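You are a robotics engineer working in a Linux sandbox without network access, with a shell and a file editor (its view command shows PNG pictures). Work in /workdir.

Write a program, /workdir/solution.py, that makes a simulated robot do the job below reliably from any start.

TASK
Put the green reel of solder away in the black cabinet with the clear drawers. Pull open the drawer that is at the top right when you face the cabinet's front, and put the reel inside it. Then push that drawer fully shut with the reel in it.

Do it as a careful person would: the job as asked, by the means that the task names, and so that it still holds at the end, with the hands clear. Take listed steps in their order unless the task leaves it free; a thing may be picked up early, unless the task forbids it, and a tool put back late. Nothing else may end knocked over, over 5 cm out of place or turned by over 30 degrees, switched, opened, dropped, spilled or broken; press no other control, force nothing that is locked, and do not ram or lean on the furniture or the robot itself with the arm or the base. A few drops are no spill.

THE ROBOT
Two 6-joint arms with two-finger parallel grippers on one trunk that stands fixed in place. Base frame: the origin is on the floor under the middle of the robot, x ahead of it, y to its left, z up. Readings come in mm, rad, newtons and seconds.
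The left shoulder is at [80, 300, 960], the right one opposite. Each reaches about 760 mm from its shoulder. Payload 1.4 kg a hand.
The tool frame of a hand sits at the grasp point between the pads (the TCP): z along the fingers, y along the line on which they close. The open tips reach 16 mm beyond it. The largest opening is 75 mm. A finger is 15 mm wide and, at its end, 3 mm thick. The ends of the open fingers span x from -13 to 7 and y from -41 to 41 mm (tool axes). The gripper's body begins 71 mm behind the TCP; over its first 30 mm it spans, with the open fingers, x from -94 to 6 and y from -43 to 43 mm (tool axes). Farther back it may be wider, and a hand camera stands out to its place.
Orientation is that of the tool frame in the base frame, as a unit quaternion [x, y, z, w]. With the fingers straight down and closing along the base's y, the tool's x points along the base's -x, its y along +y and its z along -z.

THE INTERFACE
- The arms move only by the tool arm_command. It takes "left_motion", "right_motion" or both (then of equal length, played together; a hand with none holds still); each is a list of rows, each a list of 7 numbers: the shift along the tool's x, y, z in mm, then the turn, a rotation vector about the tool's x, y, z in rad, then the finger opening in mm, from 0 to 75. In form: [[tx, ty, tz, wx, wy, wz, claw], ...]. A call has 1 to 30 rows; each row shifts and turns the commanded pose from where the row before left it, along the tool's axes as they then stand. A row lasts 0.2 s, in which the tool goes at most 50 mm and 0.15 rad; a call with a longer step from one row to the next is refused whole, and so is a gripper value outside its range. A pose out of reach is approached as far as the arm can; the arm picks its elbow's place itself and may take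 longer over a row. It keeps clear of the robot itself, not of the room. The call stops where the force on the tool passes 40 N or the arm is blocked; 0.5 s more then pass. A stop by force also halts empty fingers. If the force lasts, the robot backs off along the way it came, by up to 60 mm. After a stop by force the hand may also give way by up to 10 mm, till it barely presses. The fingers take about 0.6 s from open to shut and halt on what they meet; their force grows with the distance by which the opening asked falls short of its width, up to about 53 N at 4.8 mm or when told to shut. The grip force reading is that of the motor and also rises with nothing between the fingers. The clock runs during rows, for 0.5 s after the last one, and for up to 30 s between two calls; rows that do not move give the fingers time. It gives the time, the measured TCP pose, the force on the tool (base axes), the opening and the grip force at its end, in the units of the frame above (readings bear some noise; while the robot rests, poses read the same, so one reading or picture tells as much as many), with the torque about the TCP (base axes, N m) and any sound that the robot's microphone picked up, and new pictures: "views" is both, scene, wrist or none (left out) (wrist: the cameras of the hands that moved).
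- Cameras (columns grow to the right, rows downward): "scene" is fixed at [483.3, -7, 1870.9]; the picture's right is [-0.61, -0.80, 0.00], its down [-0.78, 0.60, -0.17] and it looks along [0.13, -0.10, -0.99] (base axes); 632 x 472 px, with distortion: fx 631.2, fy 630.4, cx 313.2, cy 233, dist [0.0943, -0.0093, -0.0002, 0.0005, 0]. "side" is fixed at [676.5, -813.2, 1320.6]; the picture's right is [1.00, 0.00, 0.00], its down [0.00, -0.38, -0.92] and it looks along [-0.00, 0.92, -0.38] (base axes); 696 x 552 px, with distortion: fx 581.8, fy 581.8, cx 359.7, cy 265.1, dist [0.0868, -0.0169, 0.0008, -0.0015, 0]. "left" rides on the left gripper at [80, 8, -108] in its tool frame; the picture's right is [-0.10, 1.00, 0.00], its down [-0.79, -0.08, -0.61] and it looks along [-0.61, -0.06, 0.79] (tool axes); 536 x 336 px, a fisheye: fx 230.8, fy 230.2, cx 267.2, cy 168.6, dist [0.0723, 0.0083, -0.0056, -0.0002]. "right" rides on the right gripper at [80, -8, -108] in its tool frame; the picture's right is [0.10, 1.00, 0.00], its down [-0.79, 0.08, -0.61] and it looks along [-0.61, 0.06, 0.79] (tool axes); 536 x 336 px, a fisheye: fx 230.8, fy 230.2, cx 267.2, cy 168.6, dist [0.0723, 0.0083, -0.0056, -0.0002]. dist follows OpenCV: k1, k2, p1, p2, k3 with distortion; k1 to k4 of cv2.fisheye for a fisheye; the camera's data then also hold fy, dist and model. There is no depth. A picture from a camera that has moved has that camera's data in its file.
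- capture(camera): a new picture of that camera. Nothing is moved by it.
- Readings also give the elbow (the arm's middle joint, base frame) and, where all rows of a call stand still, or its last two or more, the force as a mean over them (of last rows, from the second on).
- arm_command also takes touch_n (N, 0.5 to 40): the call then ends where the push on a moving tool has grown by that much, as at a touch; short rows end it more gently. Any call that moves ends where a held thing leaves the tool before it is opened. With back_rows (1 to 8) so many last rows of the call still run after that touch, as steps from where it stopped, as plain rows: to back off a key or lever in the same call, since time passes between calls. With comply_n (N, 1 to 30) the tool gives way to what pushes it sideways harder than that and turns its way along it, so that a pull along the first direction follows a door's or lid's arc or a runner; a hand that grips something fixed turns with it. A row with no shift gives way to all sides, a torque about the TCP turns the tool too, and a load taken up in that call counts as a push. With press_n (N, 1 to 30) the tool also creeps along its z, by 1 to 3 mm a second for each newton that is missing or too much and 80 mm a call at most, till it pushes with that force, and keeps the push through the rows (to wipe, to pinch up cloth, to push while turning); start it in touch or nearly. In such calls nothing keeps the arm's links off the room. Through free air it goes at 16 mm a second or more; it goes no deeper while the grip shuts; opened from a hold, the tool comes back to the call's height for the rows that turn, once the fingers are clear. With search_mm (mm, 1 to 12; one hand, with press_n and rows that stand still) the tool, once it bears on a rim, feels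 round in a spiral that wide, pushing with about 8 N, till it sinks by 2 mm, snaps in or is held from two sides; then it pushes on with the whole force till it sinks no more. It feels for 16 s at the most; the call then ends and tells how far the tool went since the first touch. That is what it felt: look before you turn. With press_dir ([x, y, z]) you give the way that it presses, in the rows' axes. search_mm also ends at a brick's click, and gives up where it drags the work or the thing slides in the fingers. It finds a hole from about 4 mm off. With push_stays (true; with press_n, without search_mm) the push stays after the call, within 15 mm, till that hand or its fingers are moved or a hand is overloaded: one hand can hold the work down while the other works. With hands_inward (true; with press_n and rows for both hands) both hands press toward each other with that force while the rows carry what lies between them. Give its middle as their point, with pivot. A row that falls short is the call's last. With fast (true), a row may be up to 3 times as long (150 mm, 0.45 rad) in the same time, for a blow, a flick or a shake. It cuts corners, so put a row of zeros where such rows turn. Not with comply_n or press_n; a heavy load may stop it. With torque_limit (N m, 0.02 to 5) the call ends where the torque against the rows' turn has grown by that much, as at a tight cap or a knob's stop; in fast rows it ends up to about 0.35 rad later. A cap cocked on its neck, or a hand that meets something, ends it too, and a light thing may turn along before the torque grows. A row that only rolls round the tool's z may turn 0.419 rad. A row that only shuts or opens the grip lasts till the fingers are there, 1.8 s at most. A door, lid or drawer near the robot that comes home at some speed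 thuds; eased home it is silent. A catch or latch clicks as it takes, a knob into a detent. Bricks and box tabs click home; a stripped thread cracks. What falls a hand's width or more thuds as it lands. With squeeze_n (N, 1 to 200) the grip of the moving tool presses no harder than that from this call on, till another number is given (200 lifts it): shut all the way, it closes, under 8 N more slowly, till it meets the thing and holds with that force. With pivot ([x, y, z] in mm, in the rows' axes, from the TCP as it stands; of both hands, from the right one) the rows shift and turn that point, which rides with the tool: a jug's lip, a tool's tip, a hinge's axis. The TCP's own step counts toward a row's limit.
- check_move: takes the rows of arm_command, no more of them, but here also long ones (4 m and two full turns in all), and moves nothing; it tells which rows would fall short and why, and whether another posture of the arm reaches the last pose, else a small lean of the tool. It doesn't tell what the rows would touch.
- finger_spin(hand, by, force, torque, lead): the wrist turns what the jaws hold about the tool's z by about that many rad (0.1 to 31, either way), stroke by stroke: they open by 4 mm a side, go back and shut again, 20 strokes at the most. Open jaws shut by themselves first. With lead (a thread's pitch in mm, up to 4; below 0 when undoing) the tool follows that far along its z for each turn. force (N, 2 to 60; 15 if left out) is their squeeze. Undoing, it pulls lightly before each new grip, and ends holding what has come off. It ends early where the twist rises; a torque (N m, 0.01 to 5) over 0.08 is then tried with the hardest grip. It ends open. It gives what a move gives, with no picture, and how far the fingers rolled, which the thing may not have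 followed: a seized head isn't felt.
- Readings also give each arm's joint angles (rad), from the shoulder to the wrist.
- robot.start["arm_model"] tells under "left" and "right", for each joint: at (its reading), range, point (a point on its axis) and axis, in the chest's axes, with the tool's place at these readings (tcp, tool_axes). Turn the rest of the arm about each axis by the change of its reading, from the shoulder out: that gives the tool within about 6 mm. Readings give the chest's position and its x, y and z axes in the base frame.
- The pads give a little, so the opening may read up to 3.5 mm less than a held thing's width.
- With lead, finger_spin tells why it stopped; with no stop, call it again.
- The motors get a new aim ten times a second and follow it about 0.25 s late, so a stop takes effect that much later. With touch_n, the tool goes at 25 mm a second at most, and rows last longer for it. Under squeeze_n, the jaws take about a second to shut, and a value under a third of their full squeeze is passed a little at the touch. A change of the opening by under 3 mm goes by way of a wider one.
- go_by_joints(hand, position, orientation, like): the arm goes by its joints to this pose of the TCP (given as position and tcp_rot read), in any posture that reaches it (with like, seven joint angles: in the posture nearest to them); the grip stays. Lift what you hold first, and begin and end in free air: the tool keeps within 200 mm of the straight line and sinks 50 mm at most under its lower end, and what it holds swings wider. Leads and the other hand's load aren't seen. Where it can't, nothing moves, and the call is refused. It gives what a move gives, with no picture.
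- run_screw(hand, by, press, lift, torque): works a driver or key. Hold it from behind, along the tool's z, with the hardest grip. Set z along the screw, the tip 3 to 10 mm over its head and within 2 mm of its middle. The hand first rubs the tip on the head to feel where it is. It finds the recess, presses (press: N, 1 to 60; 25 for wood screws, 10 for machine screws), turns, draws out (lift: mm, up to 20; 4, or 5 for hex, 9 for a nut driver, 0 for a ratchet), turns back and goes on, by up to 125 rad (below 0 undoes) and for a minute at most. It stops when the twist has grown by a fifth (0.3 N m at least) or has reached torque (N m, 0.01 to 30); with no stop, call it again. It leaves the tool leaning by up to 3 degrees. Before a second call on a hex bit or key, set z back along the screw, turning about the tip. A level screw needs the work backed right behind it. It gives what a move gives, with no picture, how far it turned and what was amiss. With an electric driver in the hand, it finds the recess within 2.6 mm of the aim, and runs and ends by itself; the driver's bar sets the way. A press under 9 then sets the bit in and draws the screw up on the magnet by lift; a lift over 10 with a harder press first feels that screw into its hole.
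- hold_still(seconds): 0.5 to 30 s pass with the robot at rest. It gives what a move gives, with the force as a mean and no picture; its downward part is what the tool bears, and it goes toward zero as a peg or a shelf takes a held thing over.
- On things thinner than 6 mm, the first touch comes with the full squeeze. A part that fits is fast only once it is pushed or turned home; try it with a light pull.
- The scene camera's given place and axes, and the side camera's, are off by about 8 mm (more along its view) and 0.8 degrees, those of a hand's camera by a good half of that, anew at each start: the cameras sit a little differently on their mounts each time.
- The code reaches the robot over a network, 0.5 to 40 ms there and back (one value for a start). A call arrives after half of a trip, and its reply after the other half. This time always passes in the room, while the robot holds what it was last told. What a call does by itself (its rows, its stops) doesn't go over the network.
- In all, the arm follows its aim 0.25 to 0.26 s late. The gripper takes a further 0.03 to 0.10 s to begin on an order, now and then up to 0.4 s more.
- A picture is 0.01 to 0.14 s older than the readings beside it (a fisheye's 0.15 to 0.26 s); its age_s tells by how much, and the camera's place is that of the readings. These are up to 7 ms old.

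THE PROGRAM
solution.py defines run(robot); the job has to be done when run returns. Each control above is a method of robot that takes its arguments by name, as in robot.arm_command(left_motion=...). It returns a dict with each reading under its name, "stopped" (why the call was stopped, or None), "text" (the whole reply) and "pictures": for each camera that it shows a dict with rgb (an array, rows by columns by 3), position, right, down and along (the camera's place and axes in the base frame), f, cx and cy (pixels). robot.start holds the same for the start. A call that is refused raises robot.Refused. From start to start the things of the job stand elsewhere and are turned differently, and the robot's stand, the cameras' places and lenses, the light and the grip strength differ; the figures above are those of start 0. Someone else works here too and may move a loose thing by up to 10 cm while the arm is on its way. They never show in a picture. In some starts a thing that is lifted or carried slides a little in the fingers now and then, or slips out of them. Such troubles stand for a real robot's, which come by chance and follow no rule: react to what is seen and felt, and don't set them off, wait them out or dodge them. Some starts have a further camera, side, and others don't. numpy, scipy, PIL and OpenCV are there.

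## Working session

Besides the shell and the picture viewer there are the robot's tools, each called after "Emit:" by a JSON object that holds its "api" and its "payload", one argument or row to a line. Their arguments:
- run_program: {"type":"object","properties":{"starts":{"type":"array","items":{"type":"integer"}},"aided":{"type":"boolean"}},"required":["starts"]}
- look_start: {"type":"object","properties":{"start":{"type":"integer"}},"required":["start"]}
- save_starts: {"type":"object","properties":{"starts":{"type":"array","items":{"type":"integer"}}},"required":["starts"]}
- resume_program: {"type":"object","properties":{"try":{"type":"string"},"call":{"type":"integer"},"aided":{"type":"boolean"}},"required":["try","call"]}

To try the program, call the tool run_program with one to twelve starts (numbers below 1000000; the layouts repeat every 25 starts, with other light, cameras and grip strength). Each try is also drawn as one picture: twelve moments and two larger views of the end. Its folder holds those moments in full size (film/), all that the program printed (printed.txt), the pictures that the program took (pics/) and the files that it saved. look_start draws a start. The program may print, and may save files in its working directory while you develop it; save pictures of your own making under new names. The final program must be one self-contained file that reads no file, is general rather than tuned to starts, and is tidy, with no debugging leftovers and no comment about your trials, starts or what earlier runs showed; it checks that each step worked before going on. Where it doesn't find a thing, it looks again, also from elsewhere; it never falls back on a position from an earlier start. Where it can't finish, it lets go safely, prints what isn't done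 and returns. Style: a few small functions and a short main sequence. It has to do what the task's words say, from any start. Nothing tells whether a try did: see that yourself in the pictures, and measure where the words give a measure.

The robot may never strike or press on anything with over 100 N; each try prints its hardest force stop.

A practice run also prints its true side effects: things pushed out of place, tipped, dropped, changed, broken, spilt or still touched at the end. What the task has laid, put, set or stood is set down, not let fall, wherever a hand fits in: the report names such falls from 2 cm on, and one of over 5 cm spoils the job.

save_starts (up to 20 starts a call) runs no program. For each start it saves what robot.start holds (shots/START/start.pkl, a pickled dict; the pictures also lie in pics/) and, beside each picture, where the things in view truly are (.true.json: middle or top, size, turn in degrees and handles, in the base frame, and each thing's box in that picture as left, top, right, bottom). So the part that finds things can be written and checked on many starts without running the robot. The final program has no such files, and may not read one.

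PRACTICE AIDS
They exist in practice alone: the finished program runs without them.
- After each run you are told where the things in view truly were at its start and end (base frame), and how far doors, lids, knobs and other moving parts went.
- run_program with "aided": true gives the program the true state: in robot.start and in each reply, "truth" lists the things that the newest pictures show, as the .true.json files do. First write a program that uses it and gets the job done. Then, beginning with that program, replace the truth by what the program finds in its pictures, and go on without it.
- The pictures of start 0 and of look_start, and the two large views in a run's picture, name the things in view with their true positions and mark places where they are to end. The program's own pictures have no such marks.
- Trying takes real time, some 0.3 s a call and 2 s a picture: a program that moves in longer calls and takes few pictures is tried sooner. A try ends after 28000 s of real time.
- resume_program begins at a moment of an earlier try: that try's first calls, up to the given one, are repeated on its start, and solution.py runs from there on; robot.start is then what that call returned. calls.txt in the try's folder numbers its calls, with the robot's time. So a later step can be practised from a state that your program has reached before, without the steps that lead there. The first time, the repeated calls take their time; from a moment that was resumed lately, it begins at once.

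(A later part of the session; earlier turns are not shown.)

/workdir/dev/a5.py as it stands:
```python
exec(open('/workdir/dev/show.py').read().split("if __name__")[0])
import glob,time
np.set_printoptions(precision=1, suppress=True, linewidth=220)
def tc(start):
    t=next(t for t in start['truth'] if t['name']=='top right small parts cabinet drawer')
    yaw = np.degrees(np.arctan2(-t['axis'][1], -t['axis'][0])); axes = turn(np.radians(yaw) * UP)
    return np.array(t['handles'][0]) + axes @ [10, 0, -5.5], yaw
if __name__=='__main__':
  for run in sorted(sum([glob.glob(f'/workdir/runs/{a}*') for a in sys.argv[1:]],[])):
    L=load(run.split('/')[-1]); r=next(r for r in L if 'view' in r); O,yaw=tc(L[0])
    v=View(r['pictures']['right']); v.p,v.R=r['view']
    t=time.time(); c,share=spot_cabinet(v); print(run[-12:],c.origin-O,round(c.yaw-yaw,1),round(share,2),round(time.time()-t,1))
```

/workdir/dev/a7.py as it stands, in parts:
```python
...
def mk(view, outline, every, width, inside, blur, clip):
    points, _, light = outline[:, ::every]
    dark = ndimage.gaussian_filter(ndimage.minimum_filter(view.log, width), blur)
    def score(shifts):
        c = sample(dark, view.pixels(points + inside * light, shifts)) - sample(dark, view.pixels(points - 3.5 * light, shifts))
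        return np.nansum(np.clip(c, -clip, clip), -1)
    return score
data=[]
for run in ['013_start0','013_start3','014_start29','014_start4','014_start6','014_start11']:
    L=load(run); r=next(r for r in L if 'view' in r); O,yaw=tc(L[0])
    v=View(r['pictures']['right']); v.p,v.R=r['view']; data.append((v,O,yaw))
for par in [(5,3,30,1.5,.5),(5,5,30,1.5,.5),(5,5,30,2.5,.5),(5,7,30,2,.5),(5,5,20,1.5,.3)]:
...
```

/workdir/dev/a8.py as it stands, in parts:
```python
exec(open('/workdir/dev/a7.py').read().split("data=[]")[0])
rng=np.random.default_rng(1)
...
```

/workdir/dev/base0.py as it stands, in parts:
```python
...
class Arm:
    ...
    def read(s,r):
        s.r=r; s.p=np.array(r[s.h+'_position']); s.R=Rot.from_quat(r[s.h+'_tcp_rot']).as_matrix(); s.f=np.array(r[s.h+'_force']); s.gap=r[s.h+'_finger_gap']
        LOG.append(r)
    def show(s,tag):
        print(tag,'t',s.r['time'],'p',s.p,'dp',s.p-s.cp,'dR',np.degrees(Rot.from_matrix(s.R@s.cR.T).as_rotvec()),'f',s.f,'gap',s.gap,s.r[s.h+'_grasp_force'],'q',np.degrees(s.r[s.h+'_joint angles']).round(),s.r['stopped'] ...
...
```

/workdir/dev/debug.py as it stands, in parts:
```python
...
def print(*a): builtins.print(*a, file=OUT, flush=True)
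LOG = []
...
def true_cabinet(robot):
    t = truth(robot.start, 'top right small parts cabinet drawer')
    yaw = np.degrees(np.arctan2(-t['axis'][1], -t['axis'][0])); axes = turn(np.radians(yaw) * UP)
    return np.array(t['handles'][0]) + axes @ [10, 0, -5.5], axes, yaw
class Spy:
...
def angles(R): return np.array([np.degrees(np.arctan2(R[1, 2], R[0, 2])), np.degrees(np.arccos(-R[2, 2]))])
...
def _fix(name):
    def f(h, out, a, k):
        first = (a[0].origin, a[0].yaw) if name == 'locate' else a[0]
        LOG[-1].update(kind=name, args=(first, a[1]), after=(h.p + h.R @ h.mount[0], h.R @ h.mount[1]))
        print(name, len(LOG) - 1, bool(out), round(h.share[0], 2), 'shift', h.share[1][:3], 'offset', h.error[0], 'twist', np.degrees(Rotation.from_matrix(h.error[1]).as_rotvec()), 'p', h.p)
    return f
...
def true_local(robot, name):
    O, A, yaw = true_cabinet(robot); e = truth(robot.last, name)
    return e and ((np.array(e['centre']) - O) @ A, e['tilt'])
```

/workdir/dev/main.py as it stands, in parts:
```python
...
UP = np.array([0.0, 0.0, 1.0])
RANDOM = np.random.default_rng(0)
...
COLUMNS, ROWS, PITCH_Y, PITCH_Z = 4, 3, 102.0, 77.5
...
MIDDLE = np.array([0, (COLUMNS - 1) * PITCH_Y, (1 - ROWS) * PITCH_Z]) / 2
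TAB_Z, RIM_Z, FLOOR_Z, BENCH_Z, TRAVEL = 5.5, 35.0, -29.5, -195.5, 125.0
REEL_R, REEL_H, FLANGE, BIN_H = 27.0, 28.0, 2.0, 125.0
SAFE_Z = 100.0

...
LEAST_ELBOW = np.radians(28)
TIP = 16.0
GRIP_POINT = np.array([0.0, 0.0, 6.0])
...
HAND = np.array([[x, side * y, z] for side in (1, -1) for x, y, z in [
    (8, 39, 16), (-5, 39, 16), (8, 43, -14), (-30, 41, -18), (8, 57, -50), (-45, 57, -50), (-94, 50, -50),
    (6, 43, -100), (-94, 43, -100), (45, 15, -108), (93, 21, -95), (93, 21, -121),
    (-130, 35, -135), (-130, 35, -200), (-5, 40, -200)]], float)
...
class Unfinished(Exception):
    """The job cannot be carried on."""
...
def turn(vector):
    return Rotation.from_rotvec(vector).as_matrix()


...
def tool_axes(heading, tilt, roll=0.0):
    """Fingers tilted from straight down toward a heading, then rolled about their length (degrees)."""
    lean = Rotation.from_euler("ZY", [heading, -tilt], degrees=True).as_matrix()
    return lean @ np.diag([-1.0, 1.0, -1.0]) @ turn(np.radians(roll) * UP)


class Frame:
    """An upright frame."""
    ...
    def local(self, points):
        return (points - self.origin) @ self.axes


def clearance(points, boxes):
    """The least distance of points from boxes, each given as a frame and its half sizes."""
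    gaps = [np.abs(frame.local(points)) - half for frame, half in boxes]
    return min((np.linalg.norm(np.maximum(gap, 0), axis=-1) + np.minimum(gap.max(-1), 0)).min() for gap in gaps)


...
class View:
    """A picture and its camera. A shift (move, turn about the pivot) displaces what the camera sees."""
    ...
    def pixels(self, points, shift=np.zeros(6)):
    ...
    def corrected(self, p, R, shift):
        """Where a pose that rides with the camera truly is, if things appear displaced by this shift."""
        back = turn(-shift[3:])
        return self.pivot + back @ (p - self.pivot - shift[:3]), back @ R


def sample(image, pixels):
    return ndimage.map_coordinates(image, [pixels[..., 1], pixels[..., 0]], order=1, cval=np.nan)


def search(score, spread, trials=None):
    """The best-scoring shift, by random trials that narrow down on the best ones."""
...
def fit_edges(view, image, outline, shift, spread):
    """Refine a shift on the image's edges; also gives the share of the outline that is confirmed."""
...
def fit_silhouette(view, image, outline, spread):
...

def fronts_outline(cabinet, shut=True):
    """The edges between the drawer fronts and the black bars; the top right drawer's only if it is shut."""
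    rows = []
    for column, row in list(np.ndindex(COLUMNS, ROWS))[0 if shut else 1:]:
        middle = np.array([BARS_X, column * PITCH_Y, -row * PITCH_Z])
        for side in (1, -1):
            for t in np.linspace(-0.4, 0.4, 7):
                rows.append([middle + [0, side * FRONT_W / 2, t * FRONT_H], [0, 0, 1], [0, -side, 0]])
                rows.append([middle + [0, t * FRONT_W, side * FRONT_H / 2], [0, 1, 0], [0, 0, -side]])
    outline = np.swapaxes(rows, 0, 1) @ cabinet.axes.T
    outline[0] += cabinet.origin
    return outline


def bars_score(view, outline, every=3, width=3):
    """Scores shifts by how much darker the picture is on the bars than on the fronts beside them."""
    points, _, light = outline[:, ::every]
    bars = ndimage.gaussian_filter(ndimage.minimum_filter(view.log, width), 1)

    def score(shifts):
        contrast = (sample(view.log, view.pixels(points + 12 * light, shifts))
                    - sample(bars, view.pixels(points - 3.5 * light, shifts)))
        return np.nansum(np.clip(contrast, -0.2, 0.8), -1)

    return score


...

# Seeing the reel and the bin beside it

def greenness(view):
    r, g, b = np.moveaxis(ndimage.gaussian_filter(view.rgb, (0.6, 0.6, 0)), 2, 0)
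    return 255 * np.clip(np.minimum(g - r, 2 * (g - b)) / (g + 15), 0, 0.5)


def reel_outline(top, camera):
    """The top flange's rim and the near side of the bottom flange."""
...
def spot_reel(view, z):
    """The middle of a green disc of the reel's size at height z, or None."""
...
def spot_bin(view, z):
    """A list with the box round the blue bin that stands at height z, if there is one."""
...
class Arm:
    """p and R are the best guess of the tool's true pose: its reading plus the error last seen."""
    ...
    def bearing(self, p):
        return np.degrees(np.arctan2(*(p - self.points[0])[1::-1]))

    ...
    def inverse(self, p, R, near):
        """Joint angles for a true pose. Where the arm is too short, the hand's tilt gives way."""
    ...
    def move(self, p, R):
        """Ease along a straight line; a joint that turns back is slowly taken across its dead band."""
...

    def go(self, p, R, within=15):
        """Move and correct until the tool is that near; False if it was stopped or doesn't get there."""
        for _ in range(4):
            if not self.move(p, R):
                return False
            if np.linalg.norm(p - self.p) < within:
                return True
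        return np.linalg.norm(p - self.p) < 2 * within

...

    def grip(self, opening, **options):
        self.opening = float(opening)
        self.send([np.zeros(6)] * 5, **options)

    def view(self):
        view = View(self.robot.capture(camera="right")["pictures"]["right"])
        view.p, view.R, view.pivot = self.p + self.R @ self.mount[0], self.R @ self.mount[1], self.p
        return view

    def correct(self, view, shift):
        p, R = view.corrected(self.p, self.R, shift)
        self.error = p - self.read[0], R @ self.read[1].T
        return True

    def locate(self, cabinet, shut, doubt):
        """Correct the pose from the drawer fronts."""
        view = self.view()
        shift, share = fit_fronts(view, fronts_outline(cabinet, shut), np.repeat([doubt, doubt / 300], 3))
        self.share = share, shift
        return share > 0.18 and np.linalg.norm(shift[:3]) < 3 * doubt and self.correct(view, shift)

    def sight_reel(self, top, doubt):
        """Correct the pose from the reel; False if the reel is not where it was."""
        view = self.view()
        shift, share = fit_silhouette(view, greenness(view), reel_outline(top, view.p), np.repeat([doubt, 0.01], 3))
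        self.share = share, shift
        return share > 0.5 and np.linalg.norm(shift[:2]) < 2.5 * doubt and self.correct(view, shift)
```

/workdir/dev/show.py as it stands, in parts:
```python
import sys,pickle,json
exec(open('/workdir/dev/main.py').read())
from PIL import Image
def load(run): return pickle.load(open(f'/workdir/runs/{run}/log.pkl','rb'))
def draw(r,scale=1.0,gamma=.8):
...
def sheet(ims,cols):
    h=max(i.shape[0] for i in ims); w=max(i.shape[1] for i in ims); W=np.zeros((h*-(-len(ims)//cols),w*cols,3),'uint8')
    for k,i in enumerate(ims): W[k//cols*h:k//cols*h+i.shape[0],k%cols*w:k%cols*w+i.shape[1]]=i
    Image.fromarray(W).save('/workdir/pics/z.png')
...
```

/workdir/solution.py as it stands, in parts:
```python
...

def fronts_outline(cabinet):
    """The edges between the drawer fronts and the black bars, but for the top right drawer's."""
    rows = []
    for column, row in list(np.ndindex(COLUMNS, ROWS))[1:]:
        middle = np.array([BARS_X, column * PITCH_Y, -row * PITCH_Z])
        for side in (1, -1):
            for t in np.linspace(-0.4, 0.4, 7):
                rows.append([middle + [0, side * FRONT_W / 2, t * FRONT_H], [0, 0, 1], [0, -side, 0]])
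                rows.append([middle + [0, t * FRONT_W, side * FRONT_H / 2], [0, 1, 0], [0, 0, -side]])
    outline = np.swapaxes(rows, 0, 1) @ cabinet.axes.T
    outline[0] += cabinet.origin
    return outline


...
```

```bash
cd /workdir && cat > dev/a9.py <<'EOF'
exec(open('/workdir/dev/a7.py').read().split("data=[]")[0])
rng=np.random.default_rng(1)
for run in ['013_start0','013_start3','014_start29','014_start6','014_start11']:
  for i,r in enumerate(load(run)):
    if r.get('kind')!='locate': continue
    cab=Frame(*r['args'][0]); outline=fronts_outline(cab,i<10)
    hp=r['after'][0]-r['after'][1]@r['mount'][1].T@r['mount'][0]; res=[]
    for k in range(6):
        d,w=rng.normal(size=3)*10,turn(rng.normal(size=3)*.03)
        v=View(r['pictures']['right']); v.pivot=hp+d; v.p=v.pivot+w@(r['after'][0]-hp); v.R=w@r['after'][1]
        sp=np.repeat([15,.05],3); s,share=fit_edges(v,v.grey,outline,search(mk(v,outline,3,3,12,1,.5),sp),sp)
        res.append((share,(v.corrected(v.pivot,np.eye(3),s)[0]-hp)@cab.axes))
    print(run[4:],i,cab.local(hp).round(),' '.join(f'{s:.2f}{x.round().astype(int).tolist()}' for s,x in sorted(res,key=lambda a:-a[0])).replace(', ',','))
EOF
time python3 dev/a9.py
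```

```text
start0 5 [-116.   -2.    9.] 0.46[-7,-1,-2] 0.41[-5,-1,-1] 0.39[-4,-1,-1] 0.39[-5,0,-1] 0.38[-4,0,-1] 0.38[-4,-1,0]
start0 7 [-56.   1.   2.] 0.48[-5,6,1] 0.47[-5,-3,0] 0.46[-5,-2,0] 0.43[-4,-2,0] 0.43[-4,-2,0] 0.42[-4,-2,0]
start0 18 [-176.    2.  106.] 0.70[-4,0,0] 0.70[-4,0,0] 0.69[-4,0,0] 0.69[-4,0,0] 0.69[-4,0,0] 0.69[-4,0,0]
start0 20 [-100.   -0.   78.] 0.41[-8,-1,0] 0.40[-8,-1,0] 0.40[-8,-1,0] 0.39[-6,-1,0] 0.39[-8,-1,0] 0.38[-7,-1,0]
start0 101 [-177.   -1.   14.] 0.42[-5,0,-5] 0.41[-9,3,-19] 0.41[-10,4,-23] 0.41[-3,0,1] 0.40[-5,0,-1] 0.40[-9,3,-19]
start0 103 [-46.   3.   3.] 0.41[-8,-1,-2] 0.37[-5,0,0] 0.35[-5,0,0] 0.35[-5,0,0] 0.35[-5,0,0] 0.35[-9,-1,-1]
start0 112 [-86.  -7.  -2.] 0.48[-7,1,0] 0.47[-5,0,0] 0.47[-5,0,0] 0.47[-6,0,0] 0.46[-6,0,0] 0.46[-5,0,0]
start3 5 [-130.    4.   24.] 0.32[-4,-1,-1] 0.31[-4,-1,-1] 0.31[-4,-1,-1] 0.30[-4,-1,-1] 0.30[-4,-1,-1] 0.29[-4,-1,-1]
start3 7 [-58.  -4.   3.] 0.30[-4,0,0] 0.30[-4,-1,0] 0.30[-4,0,0] 0.29[-4,-1,0] 0.29[-4,-1,0] 0.29[-4,-1,0]
start3 19 [-160.   11.  108.] 0.41[-3,1,0] 0.40[-3,1,0] 0.39[-2,1,0] 0.39[-3,1,0] 0.39[-2,1,0] 0.36[0,0,-3]
start3 21 [-148.    9.   66.] 0.29[-5,0,0] 0.28[-10,-4,-2] 0.27[-7,-1,-1] 0.27[-3,0,0] 0.27[-5,0,0] 0.26[-5,-1,0]
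start3 68 [-172.   -0.    7.] 0.32[-5,1,1] 0.32[-4,0,0] 0.32[-4,-2,-2] 0.31[-4,0,1] 0.31[-4,0,0] 0.31[-7,3,2]
start3 70 [-53.  -1.   2.] 0.25[-2,1,6] 0.24[-2,1,6] 0.24[-3,1,5] 0.24[-3,1,5] 0.23[-2,1,5] 0.23[-4,2,5]
start3 78 [-77.  -5.   9.] 0.29[-5,0,-1] 0.28[-3,0,0] 0.27[-5,0,0] 0.27[-3,0,1] 0.27[-4,0,0] 0.26[-4,0,0]
start29 5 [-132.    9.   17.] 0.28[-3,-1,1] 0.28[-3,-1,1] 0.27[-3,-1,1] 0.27[-3,-1,1] 0.25[-8,0,-7] 0.25[-8,0,-7]
start29 7 [-57.  -4.   3.] 0.27[-3,0,1] 0.26[-3,0,0] 0.26[-3,0,0] 0.26[-4,0,0] 0.26[-3,0,1] 0.24[-3,0,1]
start29 21 [-163.    9.  105.] 0.36[-9,-2,-76] 0.36[-4,0,0] 0.35[-4,0,0] 0.34[0,8,1] 0.34[-4,0,0] 0.34[-4,0,0]
start29 23 [-148.    8.   67.] 0.31[-10,-4,-78] 0.26[-4,7,-74] 0.24[-2,1,1] 0.23[-3,0,0] 0.23[-3,1,1] 0.23[-4,0,-1]
start29 78 [-176.   -1.    3.] 0.30[-4,-1,0] 0.30[-4,-1,-1] 0.30[-4,0,0] 0.30[-4,0,0] 0.28[-4,0,0] 0.27[-4,0,-1]
start29 81 [-70.  -2.   9.] 0.26[-6,0,0] 0.17[15,4,2] 0.17[15,5,3] 0.17[16,4,2] 0.16[12,4,1] 0.16[14,4,1]
start6 5 [-144.   -5.   40.] 0.32[-3,-4,-2] 0.29[-2,-5,-3] 0.27[-5,-6,-11] 0.26[-5,-6,-11] 0.26[-5,-6,-11] 0.26[-5,-6,-11]
start6 7 [-54.  -8.  -3.] 0.25[-5,0,0] 0.23[-11,-1,-6] 0.23[-7,-2,-3] 0.21[-6,1,5] 0.21[-4,-3,0] 0.18[-4,-2,1]
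start6 20 [-168.   22.   93.] 0.32[-12,-10,-3] 0.31[-11,-10,-3] 0.31[-12,-10,-4] 0.31[-12,-10,-3] 0.31[-12,-10,-4] 0.31[-13,-10,-4]
start6 22 [-152.    7.   68.] 0.26[-6,-10,-2] 0.25[-4,0,0] 0.25[-7,-11,-3] 0.25[-6,-10,-3] 0.25[-3,1,0] 0.25[-7,-11,-3]
start6 80 [-181.    0.    5.] 0.28[-5,1,2] 0.28[-5,1,1] 0.27[-6,2,2] 0.27[-4,1,1] 0.26[-6,2,2] 0.26[-6,3,2]
start6 83 [-67.   1.   5.] 0.26[-5,0,0] 0.26[-5,-1,0] 0.26[-5,-1,0] 0.26[-5,-1,0] 0.26[-5,0,0] 0.26[-5,-1,0]
start11 5 [-138.  -17.   31.] 0.42[-3,0,0] 0.41[-4,0,0] 0.41[-4,0,0] 0.40[-4,0,0] 0.40[-3,-1,0] 0.40[-4,-1,0]
start11 7 [-51.   4.   2.] 0.39[-13,1,0] 0.38[-13,1,0] 0.38[-13,1,0] 0.38[-13,1,0] 0.38[-13,1,0] 0.24[-11,9,6]
start11 19 [-164.    4.  103.] 0.69[-4,0,0] 0.69[-4,0,0] 0.68[-4,0,0] 0.67[-4,0,0] 0.67[-4,0,0] 0.67[-4,0,0]
start11 21 [-101.   -3.   70.] 0.56[-4,0,0] 0.55[-4,0,0] 0.55[-4,0,0] 0.55[-4,0,0] 0.55[-4,0,0] 0.54[-4,0,0]
real	0m40.171s
user	0m33.273s
sys	0m1.928s
```

```bash
cd /workdir && cat > dev/a10.py <<'EOF'
exec(open('/workdir/dev/show.py').read().split("if __name__")[0])
BARS_X=6.0
ims=[]
for run,i,box in [('014_start6',83,(230,60,480,336)),('014_start6',7,(230,60,480,336)),('014_start6',22,(290,140,536,336)),('014_start11',7,(60,60,340,336))]:
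    r=load(run)[i]; im=draw(r,3.0); x0,y0,x1,y1=[3*b for b in box]; ims.append(im[y0:y1,x0:x1])
sheet(ims,2)
EOF
python3 dev/a10.py
```

```text
(no output)
```

View /workdir/pics/z.png

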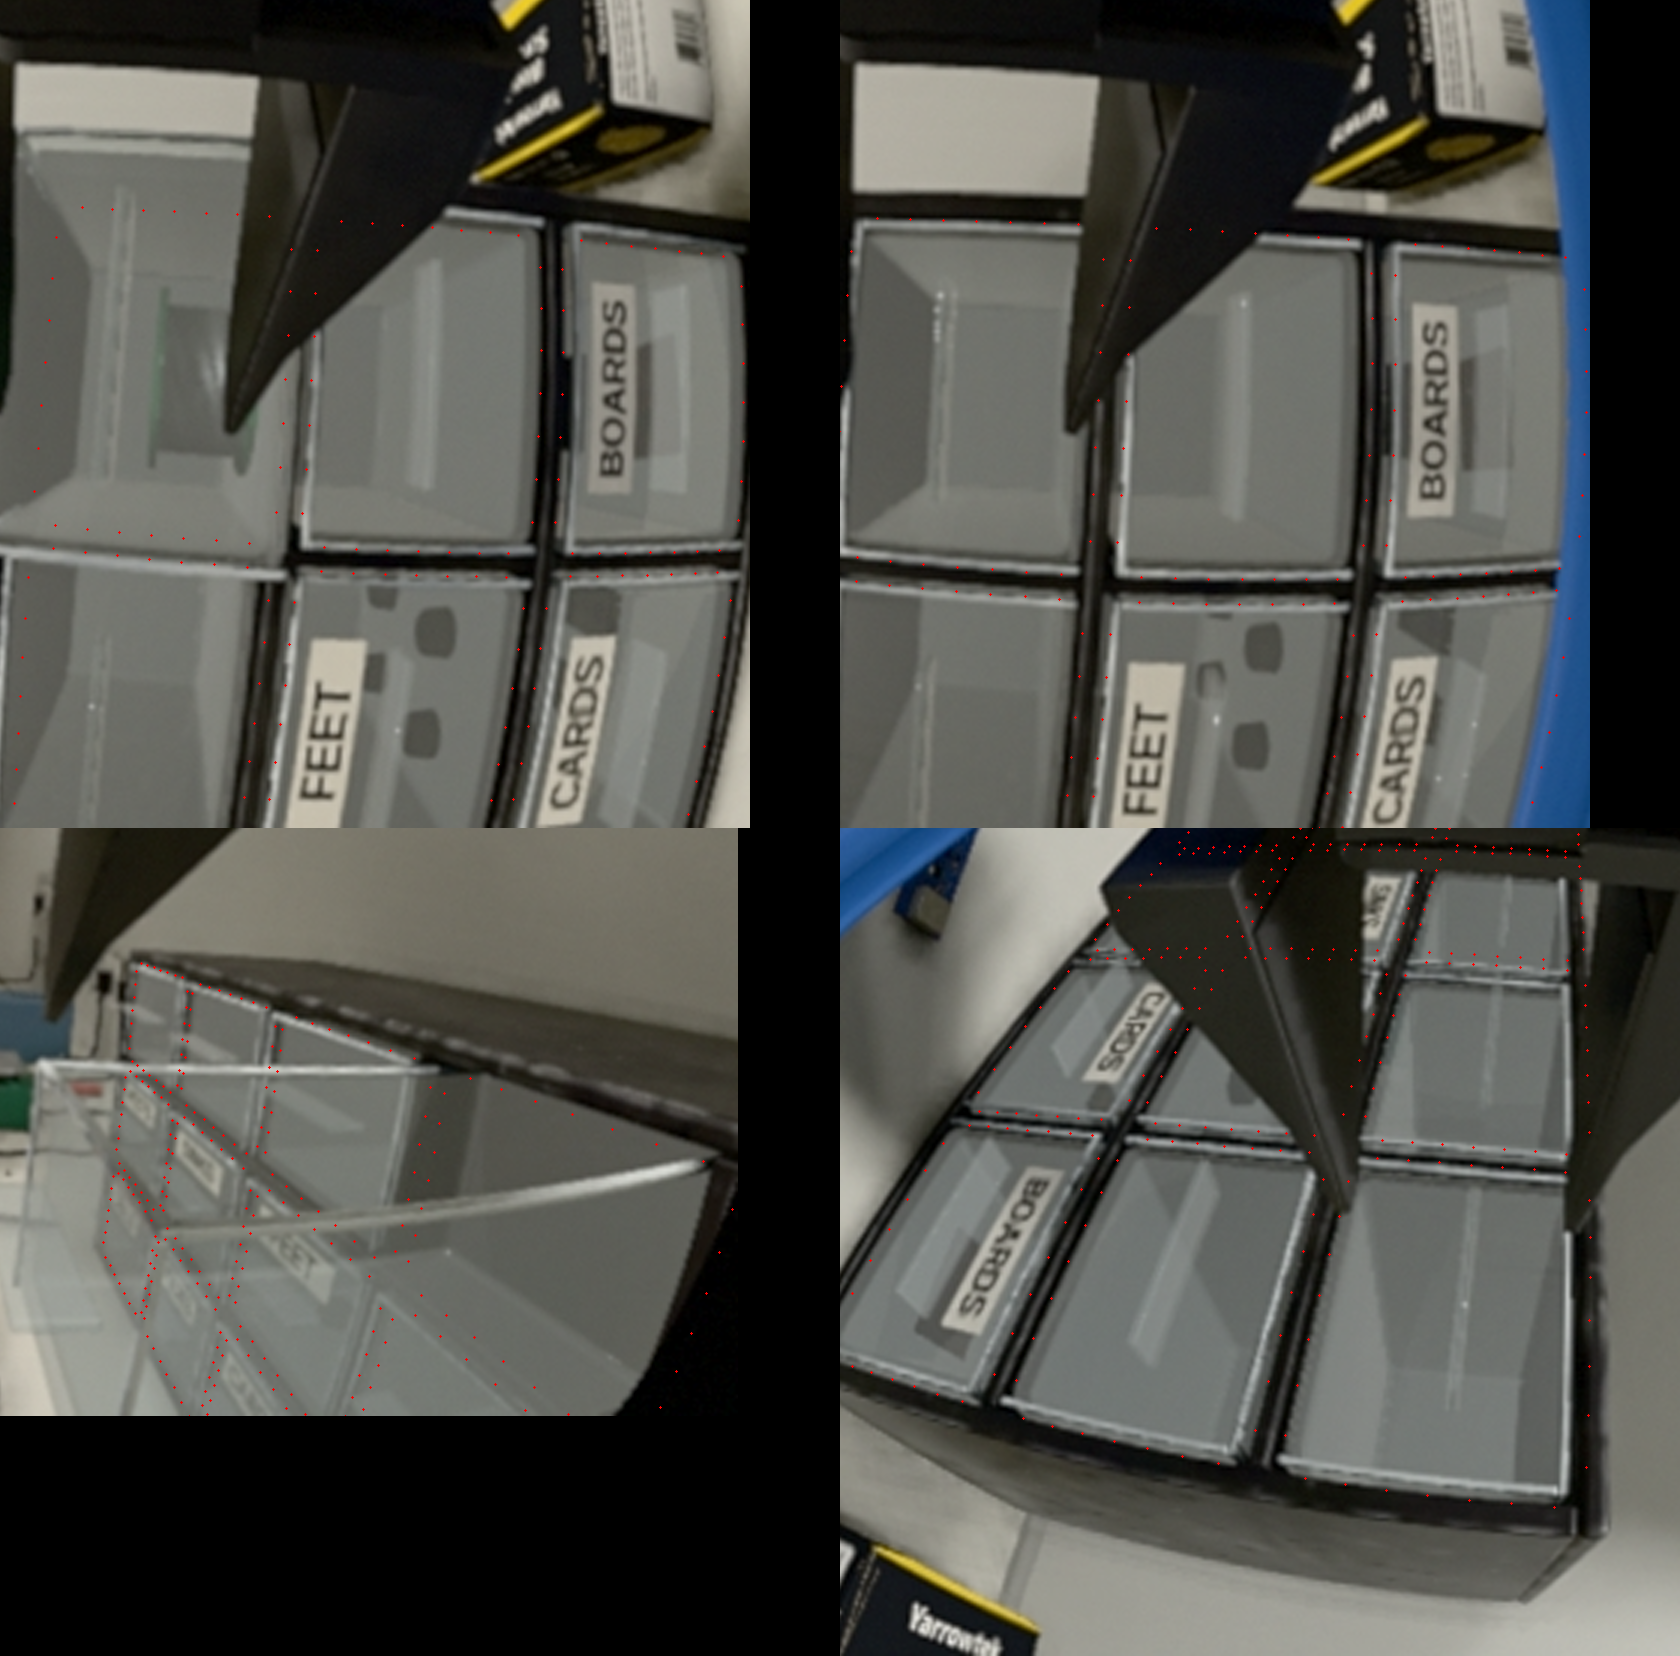

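```bash
cd /workdir && python3 - <<'EOF'
s=open('dev/main.py').read()
def rep(a,b):
    global s
    assert s.count(a)==1,a
    s=s.replace(a,b)
def between(a,b,new):
    global s
    i=s.index(a); j=s.index(b,i) if b else len(s)
    s=s[:i]+new+s[j:]
rep('SAFE_Z = 100.0','SAFE_Z = 110.0')
rep('''def fronts_outline(cabinet, shut=True):
    """The edges between the drawer fronts and the black bars; the top right drawer's only if it is shut."""
    rows = []
    for column, row in list(np.ndindex(COLUMNS, ROWS))[0 if shut else 1:]:''','''def fronts_outline(cabinet):
    """The edges between the drawer fronts and the black bars."""
    rows = []
    for column, row in np.ndindex(COLUMNS, ROWS):''')
between('def bars_score','# Seeing the reel','''def bars_score(view, outline, rough=False):
    """Scores shifts by how much darker the picture is on the bars than on the fronts beside them."""
    every, width, blur, inside = (5, 5, 2.5, 30) if rough else (3, 3, 1, 12)
    points, _, light = outline[:, ::every]
    dark = ndimage.gaussian_filter(ndimage.minimum_filter(view.log, width), blur)

    def score(shifts):
        front, bar = (sample(dark, view.pixels(points + way * light, shifts)) for way in (inside, -3.5))
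        return np.nansum(np.clip(front - bar, -0.5, 0.5), -1)

    return score


def fit_fronts(view, cabinet, spread):
    """The shift of the fronts in the view, or None. A fit that is off by a whole drawer is left out."""
    outline = fronts_outline(cabinet)
    score = bars_score(view, outline)
    fits = [fit_edges(view, view.grey, outline, search(score, spread), spread) for _ in range(6)]
    fits = [(share, shift) for shift, share in fits if share > 0.2 and np.abs(shift[:3]).max() < 55]
    return max(fits, key=lambda fit: fit[0])[1] if fits else None


def spot_cabinet(view):
    """The cabinet's frame, sought all over the bench, or None."""
    outline, view.pivot = fronts_outline(Frame(view.p - MIDDLE, 0)), view.p
    rough, fine = bars_score(view, outline, rough=True), bars_score(view, outline)
    spread, fits = np.array([25, 25, 25, 0.04, 0.04, 0.15]), []
    for _ in range(6):
        trials = RANDOM.uniform([550, -450, 780, -0.08, -0.08, -1.3], [1000, 450, 940, 0.08, 0.08, 1.3], (15000, 6))
        shift = search(rough, spread, trials - np.r_[view.p, 0, 0, 0])
        shift = search(fine, spread / 3, shift + RANDOM.normal(size=(2000, 6)) * spread / 3)
        fits.append(fit_edges(view, view.grey, outline, shift, np.repeat([1000, 1], 3)))
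    shift, share = max(fits, key=lambda fit: fine(fit[0]))
    yaw = Rotation.from_rotvec(shift[3:]).as_euler("zyx", degrees=True)[0]
    return Frame(Frame(view.p, yaw).at(*(shift[:3] @ turn(shift[3:]) - MIDDLE)), yaw) if share > 0.5 else None


''')
between('    def go(self','    def grip(self','''    def go(self, p, R, within=25):
        """Move, and correct while the tool is not that near; False if it was stopped on the way."""
        return self.move(p, R) and all(np.linalg.norm(p - self.p) < within or self.move(p, R) for _ in range(2))

    def feel(self, way, R, most, give):
        """Creep along a direction until the tool falls behind by that much; False if nothing holds it back."""
        start, gone, asked = self.p, 0, 0
        while gone < most and asked - gone < give and self.move(start + (gone + 6) * way, R):
            gone, asked = (self.p - start) @ way, asked + 6
        return gone < most

''')
between('    def correct(self','','''    def correct(self, view, shift):
        p, R = view.corrected(self.p, self.R, shift)
        self.error = p - self.read[0], R @ self.read[1].T

    def locate(self, cabinet):
        """Correct the pose from the drawer fronts; False if they are not seen."""
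        view = self.view()
        shift = fit_fronts(view, cabinet, np.repeat([15, 0.05], 3))
        if shift is not None:
            self.correct(view, shift)
        return shift is not None

    def sight_reel(self, top, doubt):
        """Correct the pose from the reel; False if the reel is not where it was."""
        view = self.view()
        shift, share = fit_silhouette(view, greenness(view), reel_outline(top, view.p), np.repeat([doubt, 0.01], 3))
        there = share > 0.5 and np.linalg.norm(shift[:2]) < 2.5 * doubt
        if there:
            self.correct(view, shift)
        return there


''')
open('dev/main.py','w').write(s)
d=open('dev/debug.py').read()
d=d.replace("first, a[1])","first, 0)").replace("round(h.share[0], 2), 'shift', h.share[1][:3], ","round(FITS[-1][1], 2), max(round(f[1], 2) for f in FITS[-6:]), 'shift', h.p - LOG[-1]['hand'][0], ")
d+='''FITS = []
_fe = fit_edges
def fit_edges(*a):
    FITS.append(_fe(*a)); return FITS[-1]
'''
d=d.replace('''    O, A, yaw = true_cabinet(robot); e''','''    if 'truth' not in robot.start: return None
    O, A, yaw = true_cabinet(robot); e''')
open('dev/debug.py','w').write(d)
EOF
cat > dev/job.py <<'EOF'
# The steps

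def find_cabinet(arm):
    """Spot the cabinet with the hand's camera; the fixed camera then gives its place and turn more exactly."""
    arm.go(np.array([430, -300, 1020]), tool_axes(0, 45))
    for y, heading in ((0, 0), (-150, -20), (100, 25), (-50, -30)):
        arm.go(np.array([470, y, 1040]), tool_axes(heading, 50))
        cabinet = spot_cabinet(arm.view())
        if cabinet:
            break
    else:
        raise Unfinished("the cabinet was not found")
    scene = arm.scene()
    scene.pivot = cabinet.origin
    shift = fit_fronts(scene, cabinet, np.array([20, 20, 20, 0.01, 0.01, 0.05]))
    print('CABINET', cabinet.origin, round(cabinet.yaw, 1), 'scene', shift is not None and (shift[:3], np.degrees(shift[3:])), [round(f[1], 2) for f in FITS[-12:]])
    if shift is None:
        return cabinet
    arm.error = shift[:3], np.eye(3)
    return Frame(cabinet.origin + shift[:3], cabinet.yaw + np.degrees(shift[5]))


def line_up(arm, cabinet, spot, R):
    """Correct the pose at a spot before the cabinet, or else a little way off; gives the readings' error."""
    for aside in ([0, 0, 0], [-25, 0, 20], [-50, 25, 40]):
        if arm.go(cabinet.at(*np.add(spot, aside)), R) and arm.locate(cabinet):
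            return arm.error
    raise Unfinished("the hand could not be lined up with the drawer")


class Drawer:
    """The top right drawer, and the two postures in which the arm works on it."""

    def __init__(self, arm, cabinet):
        self.arm, self.cabinet, self.inward = arm, cabinet, cabinet.axes[:, 0]
        askew = arm.bearing(cabinet.origin) - cabinet.yaw
        lean = np.clip(askew / 2, -30, 30)
        self.facing = tool_axes(cabinet.yaw + lean, 90, -90 if lean < 15 else 90)
        x, y, heading = (-70, 0, 3) if askew < 40 else (-62, 5, 85)
        self.middle, self.reaching = cabinet.at(x, y, 0), tool_axes(cabinet.yaw + heading, 50)
        self.reaching_error = line_up(arm, cabinet, (x - 75, y, 80), self.reaching)
        arm.go(cabinet.at(-TRAVEL - 40, 0, SAFE_Z), self.reaching)
        self.facing_error = line_up(arm, cabinet, (-130, 0, 25), self.facing)
        self.shut_at = None

    def face(self, x, z, within=25):
        self.arm.error = self.facing_error
        return self.arm.go(self.cabinet.at(x, 0, z), self.facing, within)

    def pull(self):
        """Touch the front, pinch the tab and draw it out to its stop."""
        arm = self.arm
        arm.grip(44)
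        self.face(-70, TAB_Z)
        if not (self.face(-TIP - 14, TAB_Z, within=5) and arm.feel(self.inward, self.facing, 40, give=4)):
            return False
        self.shut_at = arm.p
        print('TOUCH', self.cabinet.local(arm.p))
        arm.grip(0, squeeze_n=200)
        if 1.5 < arm.gap < 8 and arm.move(self.shut_at - (TRAVEL - 10) * self.inward, self.facing):
            arm.feel(-self.inward, self.facing, 40, give=7)
        opened = 1.5 < arm.gap < 8 and abs((self.shut_at - arm.p) @ self.inward - TRAVEL) < 15
        print('PULLED', (self.shut_at - arm.p) @ self.inward)
        arm.grip(44)
        self.face(-TRAVEL - 65, TAB_Z)
        self.face(-TRAVEL - 65, SAFE_Z)
        return opened

    def push(self):
        """Push the front, a fingertip on either side of the tab, back to where it was when shut."""
        arm = self.arm
        arm.opening = 44
        self.face(-TRAVEL - 65, SAFE_Z)
        self.face(-TRAVEL - 65, TAB_Z)
        self.face(-TRAVEL - 45, TAB_Z, within=5)
        arm.move(self.shut_at - 12 * self.inward, self.facing)
        shut = arm.feel(self.inward, self.facing, 40, give=7) and (self.shut_at - arm.p) @ self.inward < 4
        print('SHUT', self.cabinet.local(arm.p), (self.shut_at - arm.p) @ self.inward)
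        self.face(-100, TAB_Z)
        self.face(-130, SAFE_Z)
        return shut

    def lay_in(self):
        """Lower the held reel as far as the hand fits in, and let go only once it is inside."""
        arm, R = self.arm, self.reaching
        arm.error = self.reaching_error
        for aside in ([0, 0, 0], [0, -10, 0], [0, 10, 0], [12, 0, 0]):
            over = self.middle + self.cabinet.axes @ aside - R @ GRIP_POINT
            if arm.go(over + SAFE_Z * UP, R) and arm.holding and arm.move(over + 45 * UP, R) and arm.holding:
                arm.feel(-UP, R, 60, give=18)
            inside = arm.holding and self.cabinet.local(arm.p + arm.R @ GRIP_POINT)[2] < RIM_Z
            print('PLACE', self.cabinet.local(arm.p + arm.R @ GRIP_POINT), 'true', true_local(arm.robot, 'solder reel'), angles(arm.R))
            if inside or not arm.holding:
                arm.grip(59)
            arm.move(np.r_[arm.p[:2], over[2] + SAFE_Z], R)
            if not arm.holding:
                return inside
        raise Unfinished("the reel does not go into the drawer")


def plan_pick(arm, top, boxes):
    """The hand's axes, its way in and its way out that keep it clearest of the boxes."""
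    def room(R, way):
        path = top + np.r_[np.linspace(0 * way, way, 10), np.linspace(way, way + 140 * UP, 6)]
        return clearance(path[:, None] + (HAND - GRIP_POINT) @ R.T, boxes)

    plans = []
    for lean in range(-40, 61, 5):
        for tilt, back in ((42, 70), (42, 140), (47, 110), (52, 140)):
            heading = arm.bearing(top) + lean
            R, way = tool_axes(heading, tilt), Frame(np.zeros(3), heading).at(-back, 0, 135)
            plans.append((min(room(R, way), 30) - 0.12 * abs(lean) - 0.3 * (tilt - 42) - back / 40, R, way))
    for _, R, way in sorted(plans, key=lambda plan: -plan[0]):
        if room(R, way) > 0 and arm.inverse(top + 10 * UP - R @ GRIP_POINT, R, arm.joints)[2] > LEAST_ELBOW + 0.02:
            outs = [way * [part, part, 1] for part in (0, 0.25, 0.5, 1)]
            print('PLAN', angles(R), way, [round(room(R, out)) for out in outs])
            return R, way, max(outs, key=lambda out: min(room(R, out), 20))
    raise Unfinished("the reel lies where the hand cannot get at it")


def pick_reel(arm, top, boxes):
    R, way, out = plan_pick(arm, top, boxes)
    at = top - UP - R @ GRIP_POINT
    arm.go(at + way + 140 * UP, R)
    if all(arm.go(at + part * way, R, within) and arm.sight_reel(top, doubt)
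           for part, within, doubt in ((1, 25, 13), (0.5, 12, 5), (0.18, 9, 5), (0, 7, 5))):
        if np.linalg.norm(at - arm.p) > 7:
            arm.move(at, R)
        arm.grip(0, squeeze_n=25)
        print('GRIP', arm.p - at, arm.gap)
    if not arm.holding:
        arm.grip(70)
        out = way
    for spot in (at + out, at + out + 140 * UP):
        if not arm.go(spot, R):
            arm.go(spot, R)
    return arm.holding


def stow_reel(arm, drawer):
    cabinet = drawer.cabinet
    bench, laid = cabinet.origin[2] + BENCH_Z, False
    for _ in range(6):
        arm.error, arm.opening = drawer.reaching_error, 70
        arm.go(np.array([430, -400, cabinet.origin[2] + SAFE_Z]), tool_axes(0, 50))
        scene = arm.scene()
        top = spot_reel(scene, cabinet.origin[2] + FLOOR_Z + REEL_H)
        if top is not None and abs(cabinet.local(top) - [-62, 0, 0])[:2].max() < 45:
            print('INSIDE', cabinet.local(top), 'true', true_local(arm.robot, 'solder reel'))
            return
        top = spot_reel(scene, bench + REEL_H)
        if top is None:
            raise Unfinished("the reel was not found")
        print('FOUND', cabinet.local(top), 'true', true_local(arm.robot, 'solder reel'))
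        boxes = spot_bin(scene, bench) + [(Frame(cabinet.at(-72, 0, 0), cabinet.yaw), [73, 48, 35]),
                                          (Frame(cabinet.at(80, 153, -76), cabinet.yaw), [100, 207, 120])]
        laid = pick_reel(arm, top, boxes) and drawer.lay_in()
    raise Unfinished("the reel could not be put in")


def run(robot):
    arm = Arm(robot)
    try:
        drawer = Drawer(arm, find_cabinet(arm))
        if not drawer.pull():
            raise Unfinished("the drawer did not open")
        stow_reel(arm, drawer)
        if not drawer.push():
            raise Unfinished("the drawer did not shut")
    except Unfinished as reason:
        print(f"Not done: {reason}.")

EOF
python3 - <<'EOF'
s=open('/workdir/dev/main.py').read()
s=s.replace('''    def view(self):''','''    def scene(self):
        return View(self.robot.capture(camera="scene")["pictures"]["scene"])

    def view(self):''')
open('/workdir/dev/main.py','w').write(s)
EOF
cat > dev/a5b.py <<'EOF'
exec(open('/workdir/dev/a5.py').read().split("if __name__=='__main__':\n  for")[0])
for run in sorted(sum([glob.glob(f'/workdir/runs/{a}*') for a in sys.argv[1:]],[])):
    L=load(run.split('/')[-1]); r=next(r for r in L if 'view' in r); O,yaw=tc(L[0])
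    v=View(r['pictures']['right']); v.p,v.R=r['view']
    t=time.time(); c=spot_cabinet(v)
    sc=View(L[0]['pictures']['scene']); sc.pivot=c.origin; s=fit_fronts(sc,c,np.array([20, 20, 20, 0.01, 0.01, 0.05]))
    print(run[-12:],c.origin-O,round(c.yaw-yaw,1),round(time.time()-t,1), s is not None and (c.origin+s[:3]-O, round(c.yaw+np.degrees(s[5])-yaw,1)))
EOF
python3 dev/a5b.py 013 014; cat dev/main.py dev/job.py dev/debug.py > solution.py
```

```text
s/013_start0 [-9.3 24.3 -4.7] 3.9 4.7 (array([  8.5, -13.5,  21.2]), np.float64(0.5))
s/013_start1 [-12.8  -2.1  -7.4] -1.0 4.0 (array([ 3.4,  7.9, -0.6]), np.float64(-0.1))
s/013_start3 [-4.7 -6.4 -3.8] -2.4 3.7 (array([-13.6,   0.3,  17.9]), np.float64(-0.2))
s/014_start0 [-10.1  24.   -5.4] 3.9 3.6 (array([  8.5, -13.5,  21.3]), np.float64(0.5))
/014_start11 [-4.8 -3.6 -9.9] -0.3 3.6 (array([ -0.3, -24.4,  -4.5]), np.float64(-1.1))
s/014_start2 [-6.3 16.5 -9.8] 2.8 4.1 (array([ -1.3, -17.1,   2.3]), np.float64(-0.2))
/014_start29 [-2.1 -8.2 -2.6] -2.9 3.6 (array([ 12.2,   4.5, -13.5]), np.float64(-0.5))
s/014_start4 [-2.7 -7.  -5.5] -2.7 3.6 (array([  8.9,  16.2, -36.6]), np.float64(0.4))
s/014_start6 [ 5.7  2.  -7. ] 0.4 3.7 (array([-8.9,  4.7, -8.6]), np.float64(0.5))
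```

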